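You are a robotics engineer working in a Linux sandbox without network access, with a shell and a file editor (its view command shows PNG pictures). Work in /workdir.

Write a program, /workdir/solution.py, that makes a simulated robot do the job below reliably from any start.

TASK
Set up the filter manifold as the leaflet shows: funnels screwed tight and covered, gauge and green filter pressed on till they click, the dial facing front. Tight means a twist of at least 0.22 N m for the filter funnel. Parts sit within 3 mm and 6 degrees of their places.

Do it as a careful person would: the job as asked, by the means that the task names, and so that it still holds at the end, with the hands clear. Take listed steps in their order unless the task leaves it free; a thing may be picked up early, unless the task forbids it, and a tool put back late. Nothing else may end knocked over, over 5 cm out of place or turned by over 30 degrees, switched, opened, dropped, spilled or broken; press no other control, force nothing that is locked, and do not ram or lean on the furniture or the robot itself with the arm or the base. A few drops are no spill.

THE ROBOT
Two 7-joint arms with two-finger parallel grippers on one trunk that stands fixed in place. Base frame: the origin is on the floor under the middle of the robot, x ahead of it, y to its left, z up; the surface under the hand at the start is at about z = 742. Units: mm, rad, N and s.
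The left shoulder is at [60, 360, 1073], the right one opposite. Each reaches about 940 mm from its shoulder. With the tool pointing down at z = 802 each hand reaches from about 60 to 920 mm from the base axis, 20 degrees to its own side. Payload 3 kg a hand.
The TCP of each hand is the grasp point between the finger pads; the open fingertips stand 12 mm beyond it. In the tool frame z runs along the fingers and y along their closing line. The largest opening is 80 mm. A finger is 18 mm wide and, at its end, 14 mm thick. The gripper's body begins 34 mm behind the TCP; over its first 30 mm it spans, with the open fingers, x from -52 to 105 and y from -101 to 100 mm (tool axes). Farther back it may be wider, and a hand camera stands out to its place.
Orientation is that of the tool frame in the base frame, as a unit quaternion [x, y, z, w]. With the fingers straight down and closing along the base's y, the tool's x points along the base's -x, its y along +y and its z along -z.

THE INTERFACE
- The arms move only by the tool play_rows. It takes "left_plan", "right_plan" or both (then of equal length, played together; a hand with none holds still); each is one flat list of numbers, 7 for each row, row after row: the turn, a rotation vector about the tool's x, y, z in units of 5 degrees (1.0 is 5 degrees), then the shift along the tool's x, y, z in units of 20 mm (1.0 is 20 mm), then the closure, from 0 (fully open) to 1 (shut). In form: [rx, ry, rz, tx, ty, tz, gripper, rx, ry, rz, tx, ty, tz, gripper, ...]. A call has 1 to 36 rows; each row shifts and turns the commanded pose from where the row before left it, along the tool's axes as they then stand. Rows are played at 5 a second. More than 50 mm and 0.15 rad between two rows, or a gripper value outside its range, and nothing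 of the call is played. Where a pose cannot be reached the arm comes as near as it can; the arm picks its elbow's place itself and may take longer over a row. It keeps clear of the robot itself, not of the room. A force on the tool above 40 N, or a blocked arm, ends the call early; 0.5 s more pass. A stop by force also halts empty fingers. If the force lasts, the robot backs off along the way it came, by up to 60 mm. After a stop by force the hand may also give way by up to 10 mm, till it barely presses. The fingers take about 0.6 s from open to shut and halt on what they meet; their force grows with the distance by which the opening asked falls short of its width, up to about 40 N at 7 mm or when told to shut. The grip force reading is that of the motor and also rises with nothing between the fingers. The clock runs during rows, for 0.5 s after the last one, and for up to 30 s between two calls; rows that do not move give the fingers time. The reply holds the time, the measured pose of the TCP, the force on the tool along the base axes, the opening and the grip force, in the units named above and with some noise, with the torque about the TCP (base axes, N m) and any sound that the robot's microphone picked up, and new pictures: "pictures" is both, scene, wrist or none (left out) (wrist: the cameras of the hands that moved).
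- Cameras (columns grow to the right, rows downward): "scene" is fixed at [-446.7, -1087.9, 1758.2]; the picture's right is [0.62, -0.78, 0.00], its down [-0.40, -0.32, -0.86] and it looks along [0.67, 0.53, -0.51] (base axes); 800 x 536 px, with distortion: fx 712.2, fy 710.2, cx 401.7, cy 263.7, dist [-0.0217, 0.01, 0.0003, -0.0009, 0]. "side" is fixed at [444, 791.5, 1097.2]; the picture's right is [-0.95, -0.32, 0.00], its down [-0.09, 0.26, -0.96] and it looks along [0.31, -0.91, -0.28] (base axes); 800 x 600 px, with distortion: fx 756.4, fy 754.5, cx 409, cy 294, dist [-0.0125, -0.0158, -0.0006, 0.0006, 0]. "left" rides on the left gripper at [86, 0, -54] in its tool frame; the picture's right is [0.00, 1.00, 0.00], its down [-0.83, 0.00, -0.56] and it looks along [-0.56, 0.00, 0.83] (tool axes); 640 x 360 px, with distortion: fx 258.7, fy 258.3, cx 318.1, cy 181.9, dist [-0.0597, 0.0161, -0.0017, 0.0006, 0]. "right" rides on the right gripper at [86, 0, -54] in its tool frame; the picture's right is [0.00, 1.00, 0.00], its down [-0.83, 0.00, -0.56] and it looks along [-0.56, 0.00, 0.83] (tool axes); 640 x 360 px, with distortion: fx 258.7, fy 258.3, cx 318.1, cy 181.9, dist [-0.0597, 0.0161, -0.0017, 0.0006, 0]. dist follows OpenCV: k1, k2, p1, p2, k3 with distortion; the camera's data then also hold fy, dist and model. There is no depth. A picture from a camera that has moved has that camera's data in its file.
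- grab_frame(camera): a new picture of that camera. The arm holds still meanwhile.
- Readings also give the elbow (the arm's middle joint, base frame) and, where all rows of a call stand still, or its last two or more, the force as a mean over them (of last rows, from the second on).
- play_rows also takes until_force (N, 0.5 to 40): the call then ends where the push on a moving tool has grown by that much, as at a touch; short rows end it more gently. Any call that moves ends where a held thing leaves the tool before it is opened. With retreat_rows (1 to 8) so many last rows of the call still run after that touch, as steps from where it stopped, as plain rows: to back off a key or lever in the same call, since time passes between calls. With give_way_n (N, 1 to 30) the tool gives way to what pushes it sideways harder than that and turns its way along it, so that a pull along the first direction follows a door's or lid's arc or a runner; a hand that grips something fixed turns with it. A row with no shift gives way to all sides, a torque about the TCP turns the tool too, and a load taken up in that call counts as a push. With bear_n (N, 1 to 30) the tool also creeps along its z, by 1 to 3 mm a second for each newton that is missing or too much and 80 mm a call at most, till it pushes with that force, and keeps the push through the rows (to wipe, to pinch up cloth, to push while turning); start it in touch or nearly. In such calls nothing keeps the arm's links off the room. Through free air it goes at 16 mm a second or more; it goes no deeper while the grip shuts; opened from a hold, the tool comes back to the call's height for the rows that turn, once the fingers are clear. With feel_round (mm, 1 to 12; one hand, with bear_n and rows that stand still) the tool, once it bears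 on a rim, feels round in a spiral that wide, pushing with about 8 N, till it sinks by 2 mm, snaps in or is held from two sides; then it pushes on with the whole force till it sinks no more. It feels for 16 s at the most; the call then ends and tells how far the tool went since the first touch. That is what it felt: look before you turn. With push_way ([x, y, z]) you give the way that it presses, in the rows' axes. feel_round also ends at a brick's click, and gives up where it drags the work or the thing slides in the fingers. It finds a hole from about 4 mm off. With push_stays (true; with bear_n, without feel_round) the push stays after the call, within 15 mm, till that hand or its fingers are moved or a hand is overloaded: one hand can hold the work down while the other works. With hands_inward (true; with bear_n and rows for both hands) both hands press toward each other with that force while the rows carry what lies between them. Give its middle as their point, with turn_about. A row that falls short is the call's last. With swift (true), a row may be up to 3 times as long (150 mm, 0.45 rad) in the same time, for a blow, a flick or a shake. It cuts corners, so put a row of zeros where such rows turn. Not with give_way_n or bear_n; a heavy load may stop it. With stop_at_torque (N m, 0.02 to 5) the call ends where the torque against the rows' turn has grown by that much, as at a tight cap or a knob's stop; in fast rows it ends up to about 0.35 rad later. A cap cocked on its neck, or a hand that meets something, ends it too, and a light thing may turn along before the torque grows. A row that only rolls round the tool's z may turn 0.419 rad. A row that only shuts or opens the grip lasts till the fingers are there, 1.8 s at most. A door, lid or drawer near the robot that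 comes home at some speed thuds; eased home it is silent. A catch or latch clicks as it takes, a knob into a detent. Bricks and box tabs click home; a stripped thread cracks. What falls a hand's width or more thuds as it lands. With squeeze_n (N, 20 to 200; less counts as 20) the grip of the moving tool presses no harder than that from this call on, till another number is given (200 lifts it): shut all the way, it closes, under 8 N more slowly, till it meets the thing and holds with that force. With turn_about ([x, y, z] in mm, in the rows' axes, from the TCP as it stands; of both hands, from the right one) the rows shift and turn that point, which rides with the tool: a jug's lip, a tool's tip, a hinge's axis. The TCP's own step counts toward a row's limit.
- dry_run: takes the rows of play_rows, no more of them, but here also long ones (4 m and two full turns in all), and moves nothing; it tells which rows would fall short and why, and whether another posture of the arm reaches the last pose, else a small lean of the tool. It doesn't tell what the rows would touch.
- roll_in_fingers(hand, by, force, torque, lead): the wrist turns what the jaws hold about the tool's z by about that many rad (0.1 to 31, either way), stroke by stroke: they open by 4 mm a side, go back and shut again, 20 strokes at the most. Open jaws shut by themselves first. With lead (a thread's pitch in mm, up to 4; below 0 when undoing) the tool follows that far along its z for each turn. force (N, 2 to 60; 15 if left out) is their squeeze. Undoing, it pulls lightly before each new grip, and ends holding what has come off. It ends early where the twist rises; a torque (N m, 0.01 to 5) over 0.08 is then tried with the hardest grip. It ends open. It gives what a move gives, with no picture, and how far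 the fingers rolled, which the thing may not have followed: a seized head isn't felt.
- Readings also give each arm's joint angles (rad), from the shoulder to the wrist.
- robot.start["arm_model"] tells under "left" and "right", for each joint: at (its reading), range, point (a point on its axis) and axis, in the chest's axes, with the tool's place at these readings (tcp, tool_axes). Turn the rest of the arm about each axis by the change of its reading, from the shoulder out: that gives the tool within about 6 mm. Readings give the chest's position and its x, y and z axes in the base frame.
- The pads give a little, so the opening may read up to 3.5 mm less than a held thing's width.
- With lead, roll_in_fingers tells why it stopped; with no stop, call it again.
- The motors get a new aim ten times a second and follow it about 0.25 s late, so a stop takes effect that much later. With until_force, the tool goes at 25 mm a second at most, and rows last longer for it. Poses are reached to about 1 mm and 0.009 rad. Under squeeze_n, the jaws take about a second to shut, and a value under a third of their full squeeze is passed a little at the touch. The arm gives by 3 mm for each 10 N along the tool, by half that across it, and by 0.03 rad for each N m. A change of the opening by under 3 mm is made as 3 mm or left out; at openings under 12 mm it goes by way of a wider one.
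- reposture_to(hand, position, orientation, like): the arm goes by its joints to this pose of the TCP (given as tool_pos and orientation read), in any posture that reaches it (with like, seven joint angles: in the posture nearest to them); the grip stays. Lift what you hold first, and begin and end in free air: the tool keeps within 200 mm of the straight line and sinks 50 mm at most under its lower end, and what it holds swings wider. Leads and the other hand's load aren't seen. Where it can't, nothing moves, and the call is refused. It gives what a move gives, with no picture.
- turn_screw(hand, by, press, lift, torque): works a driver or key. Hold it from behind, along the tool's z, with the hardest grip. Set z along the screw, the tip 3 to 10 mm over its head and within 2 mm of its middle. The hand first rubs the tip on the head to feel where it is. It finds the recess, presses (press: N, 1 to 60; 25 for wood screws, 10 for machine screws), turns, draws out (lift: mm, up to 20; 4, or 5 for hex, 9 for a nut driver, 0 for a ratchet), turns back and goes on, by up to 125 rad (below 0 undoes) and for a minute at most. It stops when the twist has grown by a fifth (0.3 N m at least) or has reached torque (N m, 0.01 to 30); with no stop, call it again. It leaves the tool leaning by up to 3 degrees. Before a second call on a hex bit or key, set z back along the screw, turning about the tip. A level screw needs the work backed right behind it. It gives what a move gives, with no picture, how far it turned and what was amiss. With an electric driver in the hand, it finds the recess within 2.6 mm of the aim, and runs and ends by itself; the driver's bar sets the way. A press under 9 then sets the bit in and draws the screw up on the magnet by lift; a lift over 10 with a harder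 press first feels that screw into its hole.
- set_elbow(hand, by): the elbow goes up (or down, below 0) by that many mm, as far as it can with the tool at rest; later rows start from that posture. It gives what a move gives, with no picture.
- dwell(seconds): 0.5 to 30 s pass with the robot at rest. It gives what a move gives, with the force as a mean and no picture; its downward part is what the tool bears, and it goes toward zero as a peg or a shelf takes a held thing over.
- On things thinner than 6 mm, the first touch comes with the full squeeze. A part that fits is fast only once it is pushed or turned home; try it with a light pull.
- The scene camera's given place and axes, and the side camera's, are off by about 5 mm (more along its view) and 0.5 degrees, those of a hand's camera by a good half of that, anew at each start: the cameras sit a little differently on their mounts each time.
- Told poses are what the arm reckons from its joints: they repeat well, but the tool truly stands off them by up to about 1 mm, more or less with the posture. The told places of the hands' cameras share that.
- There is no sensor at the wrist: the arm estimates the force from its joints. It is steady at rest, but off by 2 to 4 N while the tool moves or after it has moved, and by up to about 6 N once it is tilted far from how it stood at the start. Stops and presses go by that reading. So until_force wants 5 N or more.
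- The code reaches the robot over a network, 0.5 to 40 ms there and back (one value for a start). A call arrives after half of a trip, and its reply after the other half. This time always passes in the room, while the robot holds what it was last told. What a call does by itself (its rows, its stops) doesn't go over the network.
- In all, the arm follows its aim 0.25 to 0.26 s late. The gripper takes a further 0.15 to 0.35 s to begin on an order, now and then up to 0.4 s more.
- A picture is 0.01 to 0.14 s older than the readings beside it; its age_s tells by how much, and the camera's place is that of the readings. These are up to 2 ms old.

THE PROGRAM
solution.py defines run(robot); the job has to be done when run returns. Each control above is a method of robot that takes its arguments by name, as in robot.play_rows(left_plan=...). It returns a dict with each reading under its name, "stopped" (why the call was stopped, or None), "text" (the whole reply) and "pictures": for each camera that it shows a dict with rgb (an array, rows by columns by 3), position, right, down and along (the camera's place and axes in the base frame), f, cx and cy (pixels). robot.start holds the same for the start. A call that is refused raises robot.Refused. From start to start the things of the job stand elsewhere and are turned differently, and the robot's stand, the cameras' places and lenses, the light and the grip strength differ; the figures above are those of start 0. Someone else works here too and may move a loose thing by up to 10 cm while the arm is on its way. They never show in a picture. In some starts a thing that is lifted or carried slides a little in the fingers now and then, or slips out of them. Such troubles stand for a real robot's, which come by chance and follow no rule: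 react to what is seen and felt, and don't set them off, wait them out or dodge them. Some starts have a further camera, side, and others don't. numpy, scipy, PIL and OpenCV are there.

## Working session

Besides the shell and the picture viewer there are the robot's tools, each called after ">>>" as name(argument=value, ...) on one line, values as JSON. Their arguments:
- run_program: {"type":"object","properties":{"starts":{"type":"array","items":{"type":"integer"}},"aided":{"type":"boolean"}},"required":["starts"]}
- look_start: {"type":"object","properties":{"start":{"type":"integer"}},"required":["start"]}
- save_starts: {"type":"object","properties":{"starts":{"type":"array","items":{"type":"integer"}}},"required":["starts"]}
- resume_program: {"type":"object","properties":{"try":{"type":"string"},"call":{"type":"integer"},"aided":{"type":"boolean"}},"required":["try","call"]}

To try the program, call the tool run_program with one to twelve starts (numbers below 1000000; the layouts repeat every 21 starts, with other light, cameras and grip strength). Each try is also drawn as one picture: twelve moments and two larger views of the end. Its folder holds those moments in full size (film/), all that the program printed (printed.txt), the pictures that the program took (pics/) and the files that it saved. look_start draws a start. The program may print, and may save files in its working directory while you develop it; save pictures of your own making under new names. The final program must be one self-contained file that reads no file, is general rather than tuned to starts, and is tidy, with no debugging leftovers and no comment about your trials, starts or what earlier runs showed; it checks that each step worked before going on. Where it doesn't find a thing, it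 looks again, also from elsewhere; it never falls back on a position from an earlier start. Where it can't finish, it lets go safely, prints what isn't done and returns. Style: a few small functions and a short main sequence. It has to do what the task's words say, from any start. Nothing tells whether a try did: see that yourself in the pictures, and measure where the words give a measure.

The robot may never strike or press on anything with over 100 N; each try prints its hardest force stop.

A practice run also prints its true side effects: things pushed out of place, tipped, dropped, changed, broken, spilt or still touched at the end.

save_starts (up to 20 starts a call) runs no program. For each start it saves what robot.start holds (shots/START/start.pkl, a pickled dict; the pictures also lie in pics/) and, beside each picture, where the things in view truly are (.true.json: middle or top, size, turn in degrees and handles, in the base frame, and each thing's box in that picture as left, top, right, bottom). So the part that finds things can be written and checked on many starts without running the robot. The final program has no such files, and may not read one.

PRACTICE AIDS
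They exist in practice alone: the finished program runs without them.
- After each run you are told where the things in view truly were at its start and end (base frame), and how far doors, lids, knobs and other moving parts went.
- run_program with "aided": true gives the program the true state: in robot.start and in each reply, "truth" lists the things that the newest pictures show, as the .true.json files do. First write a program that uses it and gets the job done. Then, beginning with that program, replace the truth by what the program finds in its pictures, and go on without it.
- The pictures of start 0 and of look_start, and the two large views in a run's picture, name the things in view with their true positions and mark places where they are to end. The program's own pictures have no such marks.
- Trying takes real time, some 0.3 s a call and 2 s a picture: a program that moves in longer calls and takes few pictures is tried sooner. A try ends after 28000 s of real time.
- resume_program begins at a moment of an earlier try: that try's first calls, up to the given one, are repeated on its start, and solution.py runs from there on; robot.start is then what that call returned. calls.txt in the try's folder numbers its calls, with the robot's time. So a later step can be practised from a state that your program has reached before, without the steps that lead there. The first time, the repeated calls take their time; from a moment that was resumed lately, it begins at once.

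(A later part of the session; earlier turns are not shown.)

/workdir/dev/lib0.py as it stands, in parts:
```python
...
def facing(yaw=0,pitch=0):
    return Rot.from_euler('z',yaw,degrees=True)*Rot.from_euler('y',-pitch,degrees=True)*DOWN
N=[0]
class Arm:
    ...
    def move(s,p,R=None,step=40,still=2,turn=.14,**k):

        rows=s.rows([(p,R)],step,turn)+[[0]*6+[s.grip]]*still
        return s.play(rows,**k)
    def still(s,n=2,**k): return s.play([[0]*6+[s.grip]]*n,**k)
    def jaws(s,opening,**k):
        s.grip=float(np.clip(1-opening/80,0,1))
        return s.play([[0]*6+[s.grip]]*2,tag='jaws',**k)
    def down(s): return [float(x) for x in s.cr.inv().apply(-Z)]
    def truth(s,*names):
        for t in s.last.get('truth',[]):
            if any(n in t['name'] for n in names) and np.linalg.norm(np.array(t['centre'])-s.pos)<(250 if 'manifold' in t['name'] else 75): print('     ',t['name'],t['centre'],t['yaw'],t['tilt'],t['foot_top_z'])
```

>>> resume_program(try="007_start8", call=151, aided=true)

```text
start 8: the program ran to its end; ended at 394 s after 58 calls; force stops 0; side effects: vm funnel0 is still touched; picture: runs/008_start8/film.png
truly, at the start (base frame, mm): membrane support middle [651.0, 291.0, 758.0], turned -90.0 degrees; funnel cover middle [645.0, -462.0, 758.0], turned -89.0 degrees; membrane support middle [751.0, 292.0, 758.0], turned -90.0 degrees; funnel cover middle [745.0, -461.0, 758.0], turned -89.0 degrees; membrane support middle [851.0, 292.0, 758.0], turned -90.0 degrees; funnel cover middle [845.0, -460.0, 758.0], turned -89.0 degrees; filter funnel middle [644.0, -352.0, 784.0], turned -89.0 degrees; filter funnel middle [744.0, -351.0, 784.0], turned -89.0 degrees; filter funnel middle [844.0, -350.0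, 784.0], turned -89.0 degrees; vacuum gauge middle [687.0, 187.0, 777.0], turned -90.0 degrees; pump guard filter middle [817.0, 187.0, 768.0], turned -90.0 degrees; filter manifold middle [824.0, -86.0, 785.0], turned -88.0 degrees; funnel tray middle [745.0, -406.0, 747.0], turned -89.0 degrees; green plug middle [592.0, 417.0, 747.0], turned 2.0 degrees; white plug middle [628.0, 418.0, 747.0], turned 2.0 degrees; red plug middle [661.0, 419.0, 747.0], turned 2.0 degrees
truly, at the end (base frame, mm): funnel cover middle [645.0, -462.0, 758.0], turned -89.0 degrees; membrane support middle [751.0, 292.0, 758.0], turned -90.0 degrees; funnel cover middle [745.0, -461.0, 758.0], turned -89.0 degrees; membrane support middle [851.0, 293.0, 758.0], turned -90.0 degrees; funnel cover middle [845.0, -460.0, 758.0], turned -89.0 degrees; filter funnel middle [822.0, -5.0, 860.0], turned -151.0 degrees; filter funnel middle [744.0, -351.0, 784.0], turned -89.0 degrees; filter funnel middle [844.0, -350.0, 784.0], turned -89.0 degrees; vacuum gauge middle [892.0, -2.0, 829.0], turned -175.0 degrees; pump guard filter middle [588.0, -14.0, 820.0], turned -173.0 degrees; filter manifold middle [740.0, -8.0, 785.0], turned -178.0 degrees; green plug middle [592.0, 417.0, 747.0], turned 2.0 degrees; white plug middle [628.0, 418.0, 747.0], turned 2.0 degrees; red plug middle [661.0, 419.0, 747.0], turned 2.0 degrees; yellow plug middle [691.0, 420.0, 747.0], turned 2.0 degrees; membrane tray middle [751.0, 238.0, 750.0], turned -90.0 degrees
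21.0, -5.0, 860.0], -68.0), ([811.0, -86.0, 785.0], -97.0)] []
187 25 T [0.16, 0.11, 0.59] F [2.2, -3.6, -5.4] 0.4 [([821.0, -4.0, 860.0], -73.0), ([804.0, -85.0, 785.0], -102.0)] []
188 20 T [0.23, -0.19, 0.38] F [0.9, -0.9, -3.3] 0.3 [([821.0, -5.0, 860.0], -78.0), ([797.0, -83.0, 785.0], -107.0)] []
189 15 T [0.01, -0.23, -0.2] F [2.5, -0.9, -3.4] 0.5 [([821.0, -4.0, 860.0], -82.0), ([791.0, -81.0, 785.0], -111.0)] []
190 10 T [0.18, 0.06, 0.46] F [-1.7, -4.9, -3.0] 0.2 [([821.0, -4.0, 860.0], -88.0), ([784.0, -78.0, 785.0], -116.0)] []
191 5 T [-0.6, 0.12, -0.38] F [2.2, -4.0, -2.2] 0.3 [([821.0, -4.0, 860.0], -93.0), ([779.0, -75.0, 785.0], -121.0)] []
192 0 T [0.04, -0.42, 0.35] F [-0.9, -2.7, -2.8] 0.3 [([821.0, -4.0, 860.0], -98.0), ([773.0, -71.0, 785.0], -126.0)] []
193 -5 T [-0.51, 0.06, -0.45] F [-1.9, -3.8, -1.6] 0.4 [([821.0, -4.0, 860.0], -102.0), ([768.0, -66.0, 785.0], -131.0)] []
194 -10 T [-0.11, -0.26, -0.03] F [1.4, -1.4, -3.3] 0.4 [([821.0, -4.0, 860.0], -107.0), ([762.0, -62.0, 785.0], -136.0)] []
195 -15 T [0.02, -0.24, 0.3] F [-1.3, -3.7, -1.9] 0.6 [([821.0, -4.0, 860.0], -112.0), ([758.0, -56.0, 785.0], -140.0)] []
196 -20 T [0.19, -0.25, 0.45] F [1.1, -4.2, -4.6] 0.4 [([821.0, -4.0, 860.0], -117.0), ([754.0, -51.0, 785.0], -145.0)] []
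197 -25 T [0.19, 0.34, 0.44] F [1.7, -1.9, -3.3] 0.1 [([821.0, -4.0, 860.0], -123.0), ([749.0, -44.0, 785.0], -150.0)] []
201 50 T [0.33, 0.33, 0.56] F [-3.7, -4.0, -0.6] 0.2 [([822.0, -4.0, 860.0], -123.0), ([750.0, -44.0, 785.0], -151.0)] []
202 45 T [0.32, 0.37, 0.7] F [-2.0, -5.7, -1.2] 0.3 [([823.0, -4.0, 860.0], -124.0), ([751.0, -43.0, 785.0], -151.0)] []
203 40 T [0.16, -0.14, 1.04] F [1.6, -3.1, -2.0] 1.4 [([823.0, -4.0, 860.0], -125.0), ([751.0, -42.0, 785.0], -152.0)] []
204 35 T [0.14, 0.14, 0.79] F [-1.1, -1.3, -0.8] 0.7 [([822.0, -3.0, 860.0], -130.0), ([747.0, -35.0, 785.0], -157.0)] []
205 30 T [0.57, 0.26, 0.76] F [0.5, -1.9, -1.7] 0.4 [([822.0, -4.0, 860.0], -135.0), ([744.0, -29.0, 785.0], -162.0)] []
206 25 T [0.39, 0.27, 0.53] F [-1.8, -3.0, -1.7] 0.4 [([822.0, -4.0, 860.0], -139.0), ([742.0, -24.0, 785.0], -166.0)] []
207 20 T [-0.19, -0.36, 0.07] F [0.2, -1.3, -0.3] 0.5 [([822.0, -4.0, 860.0], -144.0), ([741.0, -17.0, 785.0], -171.0)] []
208 15 T [0.52, 0.29, 0.94] F [-0.8, -4.2, -1.2] 0.0 [([822.0, -4.0, 860.0], -149.0), ([741.0, -10.0, 785.0], -176.0)] []
209 10 T [0.31, -0.33, 0.87] F [1.6, -5.7, -2.1] 1.2 [([822.0, -5.0, 860.0], -151.0), ([740.0, -8.0, 785.0], -178.0)] []
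```

```bash
cd /workdir; cat $(ls -d runs/* | tail -1)/printed.txt | head -n -18 | cut -c1-150 | tail -24
```

```text
      filter funnel [821.0, -5.0, 860.0] 37.0 0 [820.0, 900.0]
163 50 T [0.18, 0.14, -0.2] F [1.5, 0.2, -0.2] -0.2 [([821.0, -5.0, 860.0], 32.0), ([823.0, -87.0, 785.0], -88.0)] []
164 45 T [0.15, 0.05, -0.19] F [-2.9, -1.9, -1.0] -0.1 [([821.0, -5.0, 860.0], 27.0), ([823.0, -87.0, 785.0], -88.0)] []
165 40 T [0.18, -0.38, -0.09] F [-0.3, -2.3, -0.6] 0.2 [([821.0, -5.0, 860.0], 22.0), ([823.0, -87.0, 785.0], -88.0)] []
166 35 T [-0.17, 0.21, -0.09] F [-1.3, -2.0, -0.9] -0.1 [([821.0, -5.0, 860.0], 17.0), ([823.0, -87.0, 785.0], -88.0)] []
167 30 T [-0.12, 0.09, -0.19] F [-2.0, -1.3, -2.8] -0.0 [([821.0, -5.0, 860.0], 12.0), ([823.0, -87.0, 785.0], -88.0)] []
168 25 T [0.37, -0.19, -0.17] F [0.3, -2.5, -0.1] 0.1 [([821.0, -5.0, 860.0], 7.0), ([823.0, -87.0, 785.0], -88.0)] []
169 20 T [0.14, 0.45, -0.27] F [-0.5, -1.7, 1.3] -0.3 [([821.0, -5.0, 860.0], 2.0), ([823.0, -87.0, 785.0], -88.0)] []
170 15 T [0.14, 0.22, -0.09] F [-0.8, -5.2, -1.4] 0.1 [([821.0, -5.0, 860.0], -3.0), ([823.0, -87.0, 785.0], -88.0)] []
171 10 T [-0.22, 0.31, -0.21] F [-1.3, -1.4, -0.3] 0.1 [([821.0, -5.0, 860.0], -8.0), ([823.0, -87.0, 785.0], -88.0)] []
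172 5 T [0.45, 0.41, -0.1] F [1.6, -3.4, -0.1] -0.0 [([821.0, -5.0, 860.0], -13.0), ([823.0, -87.0, 785.0], -88.0)] []
173 0 T [0.0, 0.41, -0.1] F [-1.5, -3.6, -0.4] -0.4 [([821.0, -5.0, 860.0], -18.0), ([823.0, -87.0, 785.0], -88.0)] []
174 -5 T [0.09, 0.28, -0.08] F [0.7, -2.9, 0.2] -0.3 [([821.0, -5.0, 860.0], -23.0), ([823.0, -87.0, 785.0], -88.0)] []
175 -10 T [-0.04, 0.28, -0.11] F [-1.8, -3.7, -0.7] 0.0 [([821.0, -5.0, 860.0], -28.0), ([823.0, -87.0, 785.0], -88.0)] []
176 -15 T [0.12, 0.22, -0.1] F [-0.3, -2.2, -1.0] -0.3 [([821.0, -5.0, 860.0], -33.0), ([823.0, -87.0, 785.0], -88.0)] []
177 -20 T [-0.04, 0.12, -0.01] F [0.3, -2.0, -0.9] -0.2 [([821.0, -5.0, 860.0], -38.0), ([823.0, -87.0, 785.0], -88.0)] []
178 -25 T [-0.02, 0.23, -0.21] F [4.1, -2.5, 0.2] -0.1 [([821.0, -5.0, 860.0], -43.0), ([823.0, -87.0, 785.0], -88.0)] []
182 50 T [0.08, 0.38, 0.01] F [1.7, -3.0, 0.0] -0.2 [([821.0, -5.0, 860.0], -48.0), ([823.0, -87.0, 785.0], -88.0)] []
183 45 T [-0.13, 0.13, 0.06] F [-0.8, -2.0, -1.0] 0.0 [([821.0, -5.0, 860.0], -53.0), ([823.0, -87.0, 785.0], -88.0)] []
184 40 T [0.55, 0.27, 0.83] F [1.2, -3.5, -1.0] 0.4 [([821.0, -5.0, 860.0], -58.0), ([823.0, -87.0, 785.0], -88.0)] []
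185 35 T [-0.25, -0.59, -0.58] F [-1.4, -3.1, -3.0] 0.2 [([821.0, -4.0, 860.0], -63.0), ([817.0, -86.0, 785.0], -93.0)] []
186 30 T [0.55, 0.26, 0.82] F [0.1, -4.2, -1.2] 0.4 [([821.0, -5.0, 860.0], -68.0), ([811.0, -86.0, 785.0], -97.0)] []
187 25 T [0.16, 0.11, 0.59] F [2.2, -3.6, -5.4] 0.4 [([821.0, -4.0, 860.0], -73.0), ([804.0, -85.0, 785.0], -102.0)] []
188 20 T [0.23, -0.19, 0.38] F [0.9, -0.9, -3.3] 0.3 [([821.0, -5.0, 860.0], -78.0), ([797.0, -83.0, 785.0], -107.0)] []
```

```bash
cd /workdir; cat > dev/e6.py <<'E'
def run(robot):
    L,R=Arm(robot,'left'),Arm(robot,'right'); N[0]=18
    p=L.cp.copy()
    for k in range(10):
        L.move(L.cp-Z*2,step=1,still=3)
        if L.last['stopped']: break
    print({k:v for k,v in L.last.items() if 'hear' in k})
    L.move(p); L.move(p)
    L.still(20,bear_n=30,push_way=L.down())
    L.still(3)
    L.move(L.cp+Z*1)
    L.move(L.cp-Z*30,step=1,until_force=33,still=3)
    L.still(3)
    L.move(L.cp-Z*30,step=3,until_force=33,still=3)
    L.jaws(56,pictures='wrist'); L.truth('gauge')
    L.move(L.cp+Z*40,pictures='wrist'); L.truth('gauge')
E
cat dev/lib0.py dev/e6.py > solution.py
```

```text
(no output)
```

>>> resume_program(try="004_start8", call=18, aided=true)

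```text
start 8: the program ran to its end; ended at 60 s after 20 calls; force stops 1, the hardest at 44 N; side effects: none; picture: runs/009_start8/film.png
truly, at the start (base frame, mm): membrane support middle [651.0, 291.0, 758.0], turned -90.0 degrees; funnel cover middle [645.0, -462.0, 758.0], turned -89.0 degrees; membrane support middle [751.0, 292.0, 758.0], turned -90.0 degrees; funnel cover middle [745.0, -461.0, 758.0], turned -89.0 degrees; membrane support middle [851.0, 292.0, 758.0], turned -90.0 degrees; funnel cover middle [845.0, -460.0, 758.0], turned -89.0 degrees; filter funnel middle [644.0, -352.0, 784.0], turned -89.0 degrees; filter funnel middle [744.0, -351.0, 784.0], turned -89.0 degrees; filter funnel middle [844.0, -350.0, 784.0], turned -89.0 degrees; vacuum gauge middle [687.0, 187.0, 777.0], turned -90.0 degrees; pump guard filter middle [817.0, 187.0, 768.0], turned -90.0 degrees; filter manifold middle [824.0, -86.0, 785.0], turned -88.0 degrees; funnel tray middle [745.0, -406.0, 747.0], turned -89.0 degrees; green plug middle [592.0, 417.0, 747.0], turned 2.0 degrees; white plug middle [628.0, 418.0, 747.0], turned 2.0 degrees; red plug middle [661.0, 419.0, 747.0], turned 2.0 degrees
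truly, at the end (base frame, mm): membrane support middle [651.0, 291.0, 758.0], turned -90.0 degrees; funnel cover middle [645.0, -462.0, 758.0], turned -89.0 degrees; membrane support middle [751.0, 292.0, 758.0], turned -90.0 degrees; funnel cover middle [745.0, -461.0, 758.0], turned -89.0 degrees; membrane support middle [851.0, 292.0, 758.0], turned -90.0 degrees; funnel cover middle [845.0, -460.0, 758.0], turned -89.0 degrees; filter funnel middle [644.0, -352.0, 784.0], turned -89.0 degrees; filter funnel middle [744.0, -351.0, 784.0], turned -89.0 degrees; filter funnel middle [844.0, -350.0, 784.0], turned -89.0 degrees; vacuum gauge middle [822.0, 66.0, 829.0], turned -89.0 degrees; pump guard filter middle [817.0, 187.0, 768.0], turned -90.0 degrees; filter manifold middle [825.0, -86.0, 785.0], turned -89.0 degrees; membrane tray middle [751.0, 237.0, 750.0], turned -90.0 degrees; manifold leaflet middle [1048.0, -155.0, 872.0], turned -87.0 degrees; funnel tray middle [745.0, -406.0, 747.0], turned -89.0 degrees; blue plug middle [727.0, 421.0, 747.0], turned 2.0 degrees
91] T [0.0, 0.21, 0.02] o 42.9 38.4 q4 1.223 
25  l t 37.9 [820.1, 66.0, 840.4] d [ 0.9 -1.  11.9] [ 0.3 -0.6  0.1] F [-3.95, 3.36, 18.48] T [0.24, -0.14, 0.0] o 42.9 38.7 q4 1.218 ['heard: snap']
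26  l t 39.4 [820.1, 66.1, 840.4] d [ 0.9 -0.9 13.9] [ 0.3 -0.7  0.1] F [-5.35, 4.5, 22.49] T [0.28, -0.03, -0.18] o 42.9 39.3 q4 1.218 
27  l t 41.0 [820.1, 66.0, 840.3] d [ 0.9 -1.  15.8] [ 0.4 -0.7  0.1] F [-6.87, 5.06, 25.93] T [0.4, -0.14, 0.0] o 42.9 38.4 q4 1.22 
28  l t 42.5 [820.1, 66.0, 840.3] d [ 0.9 -1.  17.8] [ 0.2 -0.7  0. ] F [-8.37, 5.77, 28.85] T [0.25, -0.03, 0.02] o 42.9 38.8 q4 1.22 
{}
29  l t 43.6 [819.0, 66.0, 840.6] d [-0.2 -1.  -1.9] [0.3 0.  0.3] F [0.83, -0.73, -1.68] T [0.08, -0.05, 0.07] o 42.9 39.0 q4 1.218 
30  l t 44.7 [819.0, 66.0, 840.6] d [-0.2 -1.  -1.9] [0.3 0.  0.3] F [-1.66, -1.29, -4.68] T [0.05, 0.01, 0.09] o 42.9 38.7 q4 1.218 
31  l t 49.2 [820.7, 66.3, 840.2] d [ 1.5 -0.7 -2.3] [ 0.1 -1.1  0. ] F [-12.26, 5.36, 25.45] T [0.02, 0.04, -0.02] o 43.3 39.0 q4 1.223 
32  l t 50.3 [820.7, 66.3, 840.2] d [0. 0. 0.] [-0.1 -0.  -0.1] F [-12.03, 5.59, 28.53] T [0.02, 0.11, -0.08] o 43.3 38.8 q4 1.223 
33  l t 51.5 [821.1, 66.3, 840.2] d [ 0.4  0.  -1. ] [-0.1 -0.  -0.1] F [-12.14, 5.83, 28.22] T [0.04, 0.07, -0.19] o 43.3 39.3 q4 1.222 
34  l t 53.6 [821.6, 66.2, 840.0] d [ 0.9 -0.1 28.8] [-0.1 -0.3 -0.2] F [-8.7, 4.6, 4.4] T [-0.07, -0.09, -0.22] o 43.3 39.5 q4 1.225 ['stops so far: 1, the hardest at 44 N', 'stopped in row 9 (left hand): the force on the tool passed its limit at 44 N (the readings are from after the ']
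35  l t 54.7 [821.6, 66.2, 840.0] d [0. 0. 0.] [0. 0. 0.] F [-5.82, 3.08, 1.87] T [-0.09, -0.17, -0.2] o 43.3 39.0 q4 1.227 ['stops so far: 1, the hardest at 44 N']
36  l t 57.0 [823.3, 66.2, 839.9] d [ 1.7  0.  29.9] [ 0.2 -0.7 -0.3] F [-5.4, 2.6, 3.3] T [-0.1, -0.21, -0.09] o 43.3 39.6 q4 1.227 ['stops so far: 1, the hardest at 44 N', 'stopped in row 8 (left hand): the force on the tool changed by as much as was asked; the commanded pose now li']
37 jaws l t 59.1 [823.4, 66.2, 839.9] d [0.1 0.  0. ] [ 0. -0. -0.] F [-1.76, 2.05, 2.5] T [-0.2, -0.06, -0.13] o 56.2 0.1 q4 1.227 ['stops so far: 1, the hardest at 44 N']
      vacuum gauge [822.0, 66.0, 829.0] -89.0 0 [796.0, 863.0]
38  l t 60.3 [822.7, 66.2, 879.1] d [-0.6  0.  -0.8] [-0.2  0.7  0.4] F [-0.87, 0.91, 2.25] T [-0.15, -0.2, -0.16] o 56.2 0.0 q4 1.241 ['stops so far: 1, the hardest at 44 N']
      vacuum gauge [822.0, 66.0, 829.0] -89.0 0 [796.0, 863.0]
```

```bash
cd /workdir; cat $(ls -d runs/* | tail -1)/printed.txt | head -9| cut -c1-200; cat > dev/e7.py <<'E'
def run(robot):
    L,R=Arm(robot,'left'),Arm(robot,'right'); N[0]=181
    R.move(R.cp-Z*9,step=1,still=3)
    for k in range(16):
        R.move(R.cp,facing(55-2.5*(k+1),30),turn=.02,pictures='wrist')
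        print('      ',[(t['centre'],t['yaw']) for t in R.last.get('truth',[]) if (t['name']=='filter funnel' and t['centre'][2]>830) or t['name']=='filter manifold'])
E
cat dev/lib0.py dev/e7.py > solution.py
```

```text
19  l t 28.8 [819.4, 66.8, 842.4] d [ 0.2 -0.2  1.9] [0.1 0.  0.1] F [-0.28, 1.47, 5.02] T [-0.07, -0.03, 0.05] o 42.9 38.0 q4 1.222 
20  l t 30.3 [819.5, 66.8, 842.3] d [ 0.3 -0.2  3.8] [0.1 0.  0.1] F [-0.69, 1.57, 8.86] T [-0.02, 0.14, 0.06] o 42.9 38.6 q4 1.22 
21  l t 31.9 [819.3, 66.9, 842.3] d [ 0.1 -0.1  5.8] [ 0.  -0.1  0. ] F [0.58, 0.26, 9.58] T [0.0, 0.15, 0.06] o 42.9 39.0 q4 1.225 
22  l t 33.4 [819.8, 66.7, 841.9] d [ 0.6 -0.3  7.4] [ 0.  -0.1  0. ] F [-0.58, 1.46, 12.28] T [-0.02, 0.19, 0.01] o 42.9 38.3 q4 1.222 
23  l t 34.9 [819.8, 66.7, 841.7] d [ 0.6 -0.3  9.2] [ 0.  -0.2  0. ] F [-1.65, 2.0, 15.37] T [-0.02, 0.21, 0.02] o 42.9 38.8 q4 1.223 
24  l t 36.4 [819.9, 66.8, 841.6] d [ 0.7 -0.2 11.1] [ 0.  -0.4  0. ] F [-2.23, 2.35, 16.91] T [0.0, 0.21, 0.02] o 42.9 38.4 q4 1.223 
25  l t 37.9 [820.1, 66.0, 840.4] d [ 0.9 -1.  11.9] [ 0.3 -0.6  0.1] F [-3.95, 3.36, 18.48] T [0.24, -0.14, 0.0] o 42.9 38.7 q4 1.218 ['heard: snap']
26  l t 39.4 [820.1, 66.1, 840.4] d [ 0.9 -0.9 13.9] [ 0.3 -0.7  0.1] F [-5.35, 4.5, 22.49] T [0.28, -0.03, -0.18] o 42.9 39.3 q4 1.218 
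27  l t 41.0 [820.1, 66.0, 840.3] d [ 0.9 -1.  15.8] [ 0.4 -0.7  0.1] F [-6.87, 5.06, 25.93] T [0.4, -0.14, 0.0] o 42.9 38.4 q4 1.22 
```

>>> resume_program(try="008_start8", call=181, aided=true)

```text
start 8: the program ran to its end; ended at 380 s after 17 calls; force stops 0; side effects: vm funnel0 is still touched; picture: runs/010_start8/film.png
truly, at the start (base frame, mm): membrane support middle [651.0, 291.0, 758.0], turned -90.0 degrees; funnel cover middle [645.0, -462.0, 758.0], turned -89.0 degrees; membrane support middle [751.0, 292.0, 758.0], turned -90.0 degrees; funnel cover middle [745.0, -461.0, 758.0], turned -89.0 degrees; membrane support middle [851.0, 292.0, 758.0], turned -90.0 degrees; funnel cover middle [845.0, -460.0, 758.0], turned -89.0 degrees; filter funnel middle [644.0, -352.0, 784.0], turned -89.0 degrees; filter funnel middle [744.0, -351.0, 784.0], turned -89.0 degrees; filter funnel middle [844.0, -350.0, 784.0], turned -89.0 degrees; vacuum gauge middle [687.0, 187.0, 777.0], turned -90.0 degrees; pump guard filter middle [817.0, 187.0, 768.0], turned -90.0 degrees; filter manifold middle [824.0, -86.0, 785.0], turned -88.0 degrees; funnel tray middle [745.0, -406.0, 747.0], turned -89.0 degrees; green plug middle [592.0, 417.0, 747.0], turned 2.0 degrees; white plug middle [628.0, 418.0, 747.0], turned 2.0 degrees; red plug middle [661.0, 419.0, 747.0], turned 2.0 degrees
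truly, at the end (base frame, mm): funnel cover middle [645.0, -462.0, 758.0], turned -89.0 degrees; membrane support middle [751.0, 292.0, 758.0], turned -90.0 degrees; funnel cover middle [745.0, -461.0, 758.0], turned -89.0 degrees; membrane support middle [851.0, 293.0, 758.0], turned -90.0 degrees; funnel cover middle [845.0, -460.0, 758.0], turned -89.0 degrees; filter funnel middle [818.0, -7.0, 860.0], turned -64.0 degrees; filter funnel middle [744.0, -351.0, 784.0], turned -89.0 degrees; filter funnel middle [844.0, -350.0, 784.0], turned -89.0 degrees; vacuum gauge middle [819.0, 63.0, 829.0], turned -88.0 degrees; pump guard filter middle [815.0, -241.0, 820.0], turned -86.0 degrees; filter manifold middle [817.0, -89.0, 785.0], turned -91.0 degrees; green plug middle [592.0, 417.0, 747.0], turned 2.0 degrees; white plug middle [628.0, 418.0, 747.0], turned 2.0 degrees; red plug middle [661.0, 419.0, 747.0], turned 2.0 degrees; yellow plug middle [691.0, 420.0, 747.0], turned 2.0 degrees; membrane tray middle [751.0, 238.0, 750.0], turned -90.0 degrees
5.0], -88.0)]
187  r t 363.0 [822.1, -3.7, 891.7] d [0.2 0.  8.9] [ 0.2 -0.3  0.5] F [-4.09, -2.08, 11.95] T [0.42, -0.32, 0.33] o 57.3 40.2 q4 1.236 
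       [([821.0, -5.0, 860.0], -55.0), ([823.0, -87.0, 785.0], -88.0)]
188  r t 364.5 [822.1, -3.8, 891.7] d [ 0.2 -0.1  8.9] [ 0.2 -0.4  0.6] F [-2.17, -2.5, 11.41] T [-0.36, -0.2, -0.64] o 57.3 40.0 q4 1.244 
       [([821.0, -5.0, 860.0], -57.0), ([823.0, -87.0, 785.0], -88.0)]
189  r t 366.0 [822.2, -3.7, 891.6] d [0.3 0.  8.8] [ 0.3 -0.5  1.4] F [-2.23, -4.2, 10.62] T [0.44, 0.36, 0.86] o 57.3 39.7 q4 1.251 
       [([821.0, -5.0, 860.0], -59.0), ([823.0, -87.0, 785.0], -88.0)]
190  r t 367.6 [822.4, -3.6, 891.5] d [0.5 0.1 8.7] [ 0.1 -0.5  1.9] F [-0.42, -1.74, 10.52] T [-0.29, -0.35, -0.01] o 57.3 40.1 q4 1.255 
       [([821.0, -5.0, 860.0], -61.0), ([823.0, -87.0, 785.0], -89.0)]
191  r t 369.2 [823.5, -2.8, 891.1] d [1.6 0.9 8.3] [-0.1 -0.7  1.1] F [6.15, -0.08, 9.25] T [0.22, -0.02, 0.44] o 57.7 40.1 q4 1.251 
       [([821.0, -5.0, 860.0], -61.0), ([823.0, -87.0, 785.0], -89.0)]
192  r t 370.7 [824.0, -2.6, 891.1] d [2.1 1.1 8.3] [-0.1 -0.5  1.3] F [7.25, 0.81, 10.28] T [-0.73, -0.33, -0.49] o 57.7 40.3 q4 1.248 
       [([821.0, -5.0, 860.0], -61.0), ([823.0, -87.0, 785.0], -89.0)]
193  r t 372.2 [823.3, -3.8, 890.9] d [ 1.4 -0.1  8.1] [-0.1 -0.7  0.8] F [2.84, -1.38, 10.45] T [0.02, 0.13, 0.77] o 58.1 39.9 q4 1.258 
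       [([820.0, -6.0, 860.0], -63.0), ([820.0, -88.0, 785.0], -90.0)]
194  r t 373.9 [823.9, -3.4, 890.7] d [2.  0.3 7.9] [-0.  -1.   0.9] F [7.39, -1.47, 8.01] T [0.12, 0.19, 1.02] o 58.1 40.0 q4 1.258 
       [([820.0, -6.0, 860.0], -63.0), ([819.0, -88.0, 785.0], -90.0)]
195  r t 375.4 [823.5, -3.7, 890.4] d [1.6 0.  7.6] [-0.  -0.6  1.1] F [6.26, -1.86, 7.64] T [0.27, 0.38, 1.08] o 57.7 40.0 q4 1.257 
       [([819.0, -6.0, 860.0], -64.0), ([819.0, -88.0, 785.0], -90.0)]
196  r t 377.0 [824.9, -3.6, 890.5] d [3.  0.1 7.7] [ 0.1 -0.9  0.4] F [9.7, -0.27, 8.63] T [0.04, -0.09, 0.28] o 57.3 40.2 q4 1.251 
       [([819.0, -6.0, 860.0], -64.0), ([819.0, -88.0, 785.0], -90.0)]
197  r t 378.5 [825.3, -3.6, 890.5] d [3.4 0.1 7.7] [ 0.  -0.7  1.1] F [10.2, -1.56, 8.05] T [0.1, 0.27, 0.7] o 57.3 38.7 q4 1.243 
       [([819.0, -6.0, 860.0], -64.0), ([818.0, -88.0, 785.0], -90.0)]
198  r t 380.1 [825.0, -4.0, 890.4] d [ 3.1 -0.3  7.6] [-0.1 -0.6  1.1] F [9.61, -0.94, 9.88] T [-0.34, -0.3, -0.13] o 56.9 37.9 q4 1.244 
       [([818.0, -7.0, 860.0], -64.0), ([817.0, -89.0, 785.0], -91.0)]
```

```bash
cd /workdir && ls && ls dev runs && cat dev/lib0.py && cat dev/cam.py && cat dev/mont.py
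```

```text
dev
pics
runs
shots
solution.py
start0
dev:
cam.py
e1.py
e2.py
e3.py
e4.py
e5.py
e6.py
e7.py
lib0.py
mont.py

runs:
003_start8
004_start8
005_start8
006_start8
007_start8
008_start8
009_start8
010_start8
import numpy as np, pickle
from scipy.spatial.transform import Rotation as Rot, Slerp
DOWN = Rot.from_quat([0,1,0,0]); Z=np.array([0,0,1.])
def facing(yaw=0,pitch=0):
    return Rot.from_euler('z',yaw,degrees=True)*Rot.from_euler('y',-pitch,degrees=True)*DOWN
N=[0]
class Arm:
    def __init__(s,robot,name):
        s.r=robot; s.n=name; s.last=robot.start; s.grip=1-s.last[name+'_opening']/80 if s.last[name+'_grip_force']<3 else 1.0
        s.grip=float(np.clip(s.grip,0,1)); s.sync()
    def sync(s): s.cp,s.cr=s.pos,s.rot
    @property
    def pos(s): return np.array(s.last[s.n+'_tool_pos'],float)
    @property
    def rot(s): return Rot.from_quat(s.last[s.n+'_orientation'])
    def log(s,tag=''):
        l=s.last;n=s.n; N[0]+=1
        e=(s.rot*s.cr.inv()).as_rotvec(degrees=True).round(1)
        extra=[x for x in l['text'].split('\n') if not x.startswith(('left_','right_','chest','clock','truth')) and 'joints allow' not in x]
        print(N[0],tag,n[0],'t',l['clock'],l[n+'_tool_pos'],'d',(s.pos-s.cp).round(1),e,'F',l.get(n+'_mean force',l[n+'_ft_force']),'T',l[n+'_wrist_torque'],'o',l[n+'_opening'],l[n+'_grip_force'],'q4',l[n+'_joint angles'][3],[x[:110] for x in extra] or '')
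    def play(s,rows,tag='',**k):
        s.last=s.r.play_rows(**{s.n+'_plan':[float(x) for x in np.ravel(rows)]},**k)
        for r in rows:
            s.cp=s.cp+s.cr.apply(np.array(r[3:6])*20); s.cr=s.cr*Rot.from_rotvec(np.array(r[:3])*5,degrees=True)
        s.log(tag)
        if s.last['stopped'] or 'bear_n' in k or 'give_way_n' in k or 'out of reach' in s.last['text']: s.sync()
        return s.last
    def rows(s,poses,step=40,turn=.14):
        out=[];p0,R0=s.cp,s.cr
        for p,R in poses:
            R=R0 if R is None else R
            d=np.array(p,float)-p0; w=(R0.inv()*R).as_rotvec()
            n=int(max(1,np.ceil(np.linalg.norm(d)/step),np.ceil(np.linalg.norm(w)/turn)))
            for i in range(n):
                Ri=R0*Rot.from_rotvec(w*i/n)
                out.append([*(np.degrees(w/n)/5),*(Ri.inv().apply(d/n)/20),s.grip])
            p0,R0=np.array(p,float),R
        return out
    def move(s,p,R=None,step=40,still=2,turn=.14,**k):

        rows=s.rows([(p,R)],step,turn)+[[0]*6+[s.grip]]*still
        return s.play(rows,**k)
    def still(s,n=2,**k): return s.play([[0]*6+[s.grip]]*n,**k)
    def jaws(s,opening,**k):
        s.grip=float(np.clip(1-opening/80,0,1))
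        return s.play([[0]*6+[s.grip]]*2,tag='jaws',**k)
    def down(s): return [float(x) for x in s.cr.inv().apply(-Z)]
    def truth(s,*names):
        for t in s.last.get('truth',[]):
            if any(n in t['name'] for n in names) and np.linalg.norm(np.array(t['centre'])-s.pos)<(250 if 'manifold' in t['name'] else 75): print('     ',t['name'],t['centre'],t['yaw'],t['tilt'],t['foot_top_z'])
import json, numpy as np, cv2
from PIL import Image
def load(path):
    path=path.replace('.png','')
    d=json.load(open(path+'.json'))
    for k in ('position','right','down','along','dist'): d[k]=np.array(d[k],float)
    d['rgb']=np.array(Image.open(path+'.png').convert('RGB'))
    return d
def axes(c): return np.array([c['right'],c['down'],c['along']])
def proj(c,P):
    q=(np.asarray(P,float)-c['position'])@axes(c).T
    x,y=q[...,0]/q[...,2],q[...,1]/q[...,2]; k1,k2,p1,p2,k3=c['dist']; r=x*x+y*y
    g=1+k1*r+k2*r*r
    return np.stack([c['f']*(x*g+2*p1*x*y+p2*(r+2*x*x))+c['cx'],c['fy']*(y*g+p1*(r+2*y*y)+2*p2*x*y)+c['cy']],-1)
def ray(c,uv):
    K=np.array([[c['f'],0,c['cx']],[0,c['fy'],c['cy']],[0,0,1]])
    n=cv2.undistortPoints(np.array(uv,float).reshape(-1,1,2),K,c['dist']).reshape(-1,2)
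    return np.c_[n,np.ones(len(n))]@axes(c)
def plane_view(c,o,ex,ey,xr,yr,s=10,grid=5,gain=1.5):
    xs=np.arange(xr[0],xr[1],1/s); ys=np.arange(yr[1],yr[0],-1/s)
    P=np.array(o,float)+xs[None,:,None]*np.array(ex,float)+ys[:,None,None]*np.array(ey,float)
    uv=proj(c,P).astype(np.float32)
    im=cv2.remap(c['rgb'],uv[...,0],uv[...,1],cv2.INTER_CUBIC)
    im=(255*(im/255.)**(1/gain)).astype(np.uint8)
    for x in range(int(np.ceil(xr[0]/grid))*grid,int(xr[1]),grid):
        for y in range(int(np.ceil(yr[0]/grid))*grid,int(yr[1]),grid):
            cv2.circle(im,(int((x-xr[0])*s),int((yr[1]-y)*s)),1,(255,0,0),-1)
        if x%(2*grid)==0: cv2.putText(im,str(x),(int((x-xr[0])*s)-8,12),0,.4,(255,255,0))
    for y in range(int(np.ceil(yr[0]/grid))*grid,int(yr[1]),grid):
        cv2.putText(im,str(y),(0,int((yr[1]-y)*s)+4),0,.4,(255,255,0))
    return im
def tile(ims,cols,out):
    h=max(i.shape[0] for i in ims); w=max(i.shape[1] for i in ims)
    W=np.zeros((h*((len(ims)+cols-1)//cols),w*cols,3),np.uint8)
    for k,i in enumerate(ims): W[(k//cols)*h:(k//cols)*h+i.shape[0],(k%cols)*w:(k%cols)*w+i.shape[1]]=i
    Image.fromarray(W).save(out)
import sys
from PIL import Image
# usage: mont.py out cols scale rot files...   (file may have :l,t,r,b crop)
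out,cols,sc,rot=sys.argv[1],int(sys.argv[2]),float(sys.argv[3]),int(sys.argv[4])
ims=[]
for f in sys.argv[5:]:
    p=f.split(':'); im=Image.open(p[0]).convert('RGB')
    if len(p)>1: im=im.crop(tuple(map(int,p[1].split(','))))
    im=im.rotate(rot).resize((int(im.size[0]*sc),int(im.size[1]*sc)),Image.BICUBIC); ims.append(im)
w=max(i.size[0] for i in ims);h=max(i.size[1] for i in ims)
W=Image.new('RGB',(w*cols,h*((len(ims)+cols-1)//cols)))
for k,i in enumerate(ims): W.paste(i,((k%cols)*w,(k//cols)*h))
W.save(out)
```

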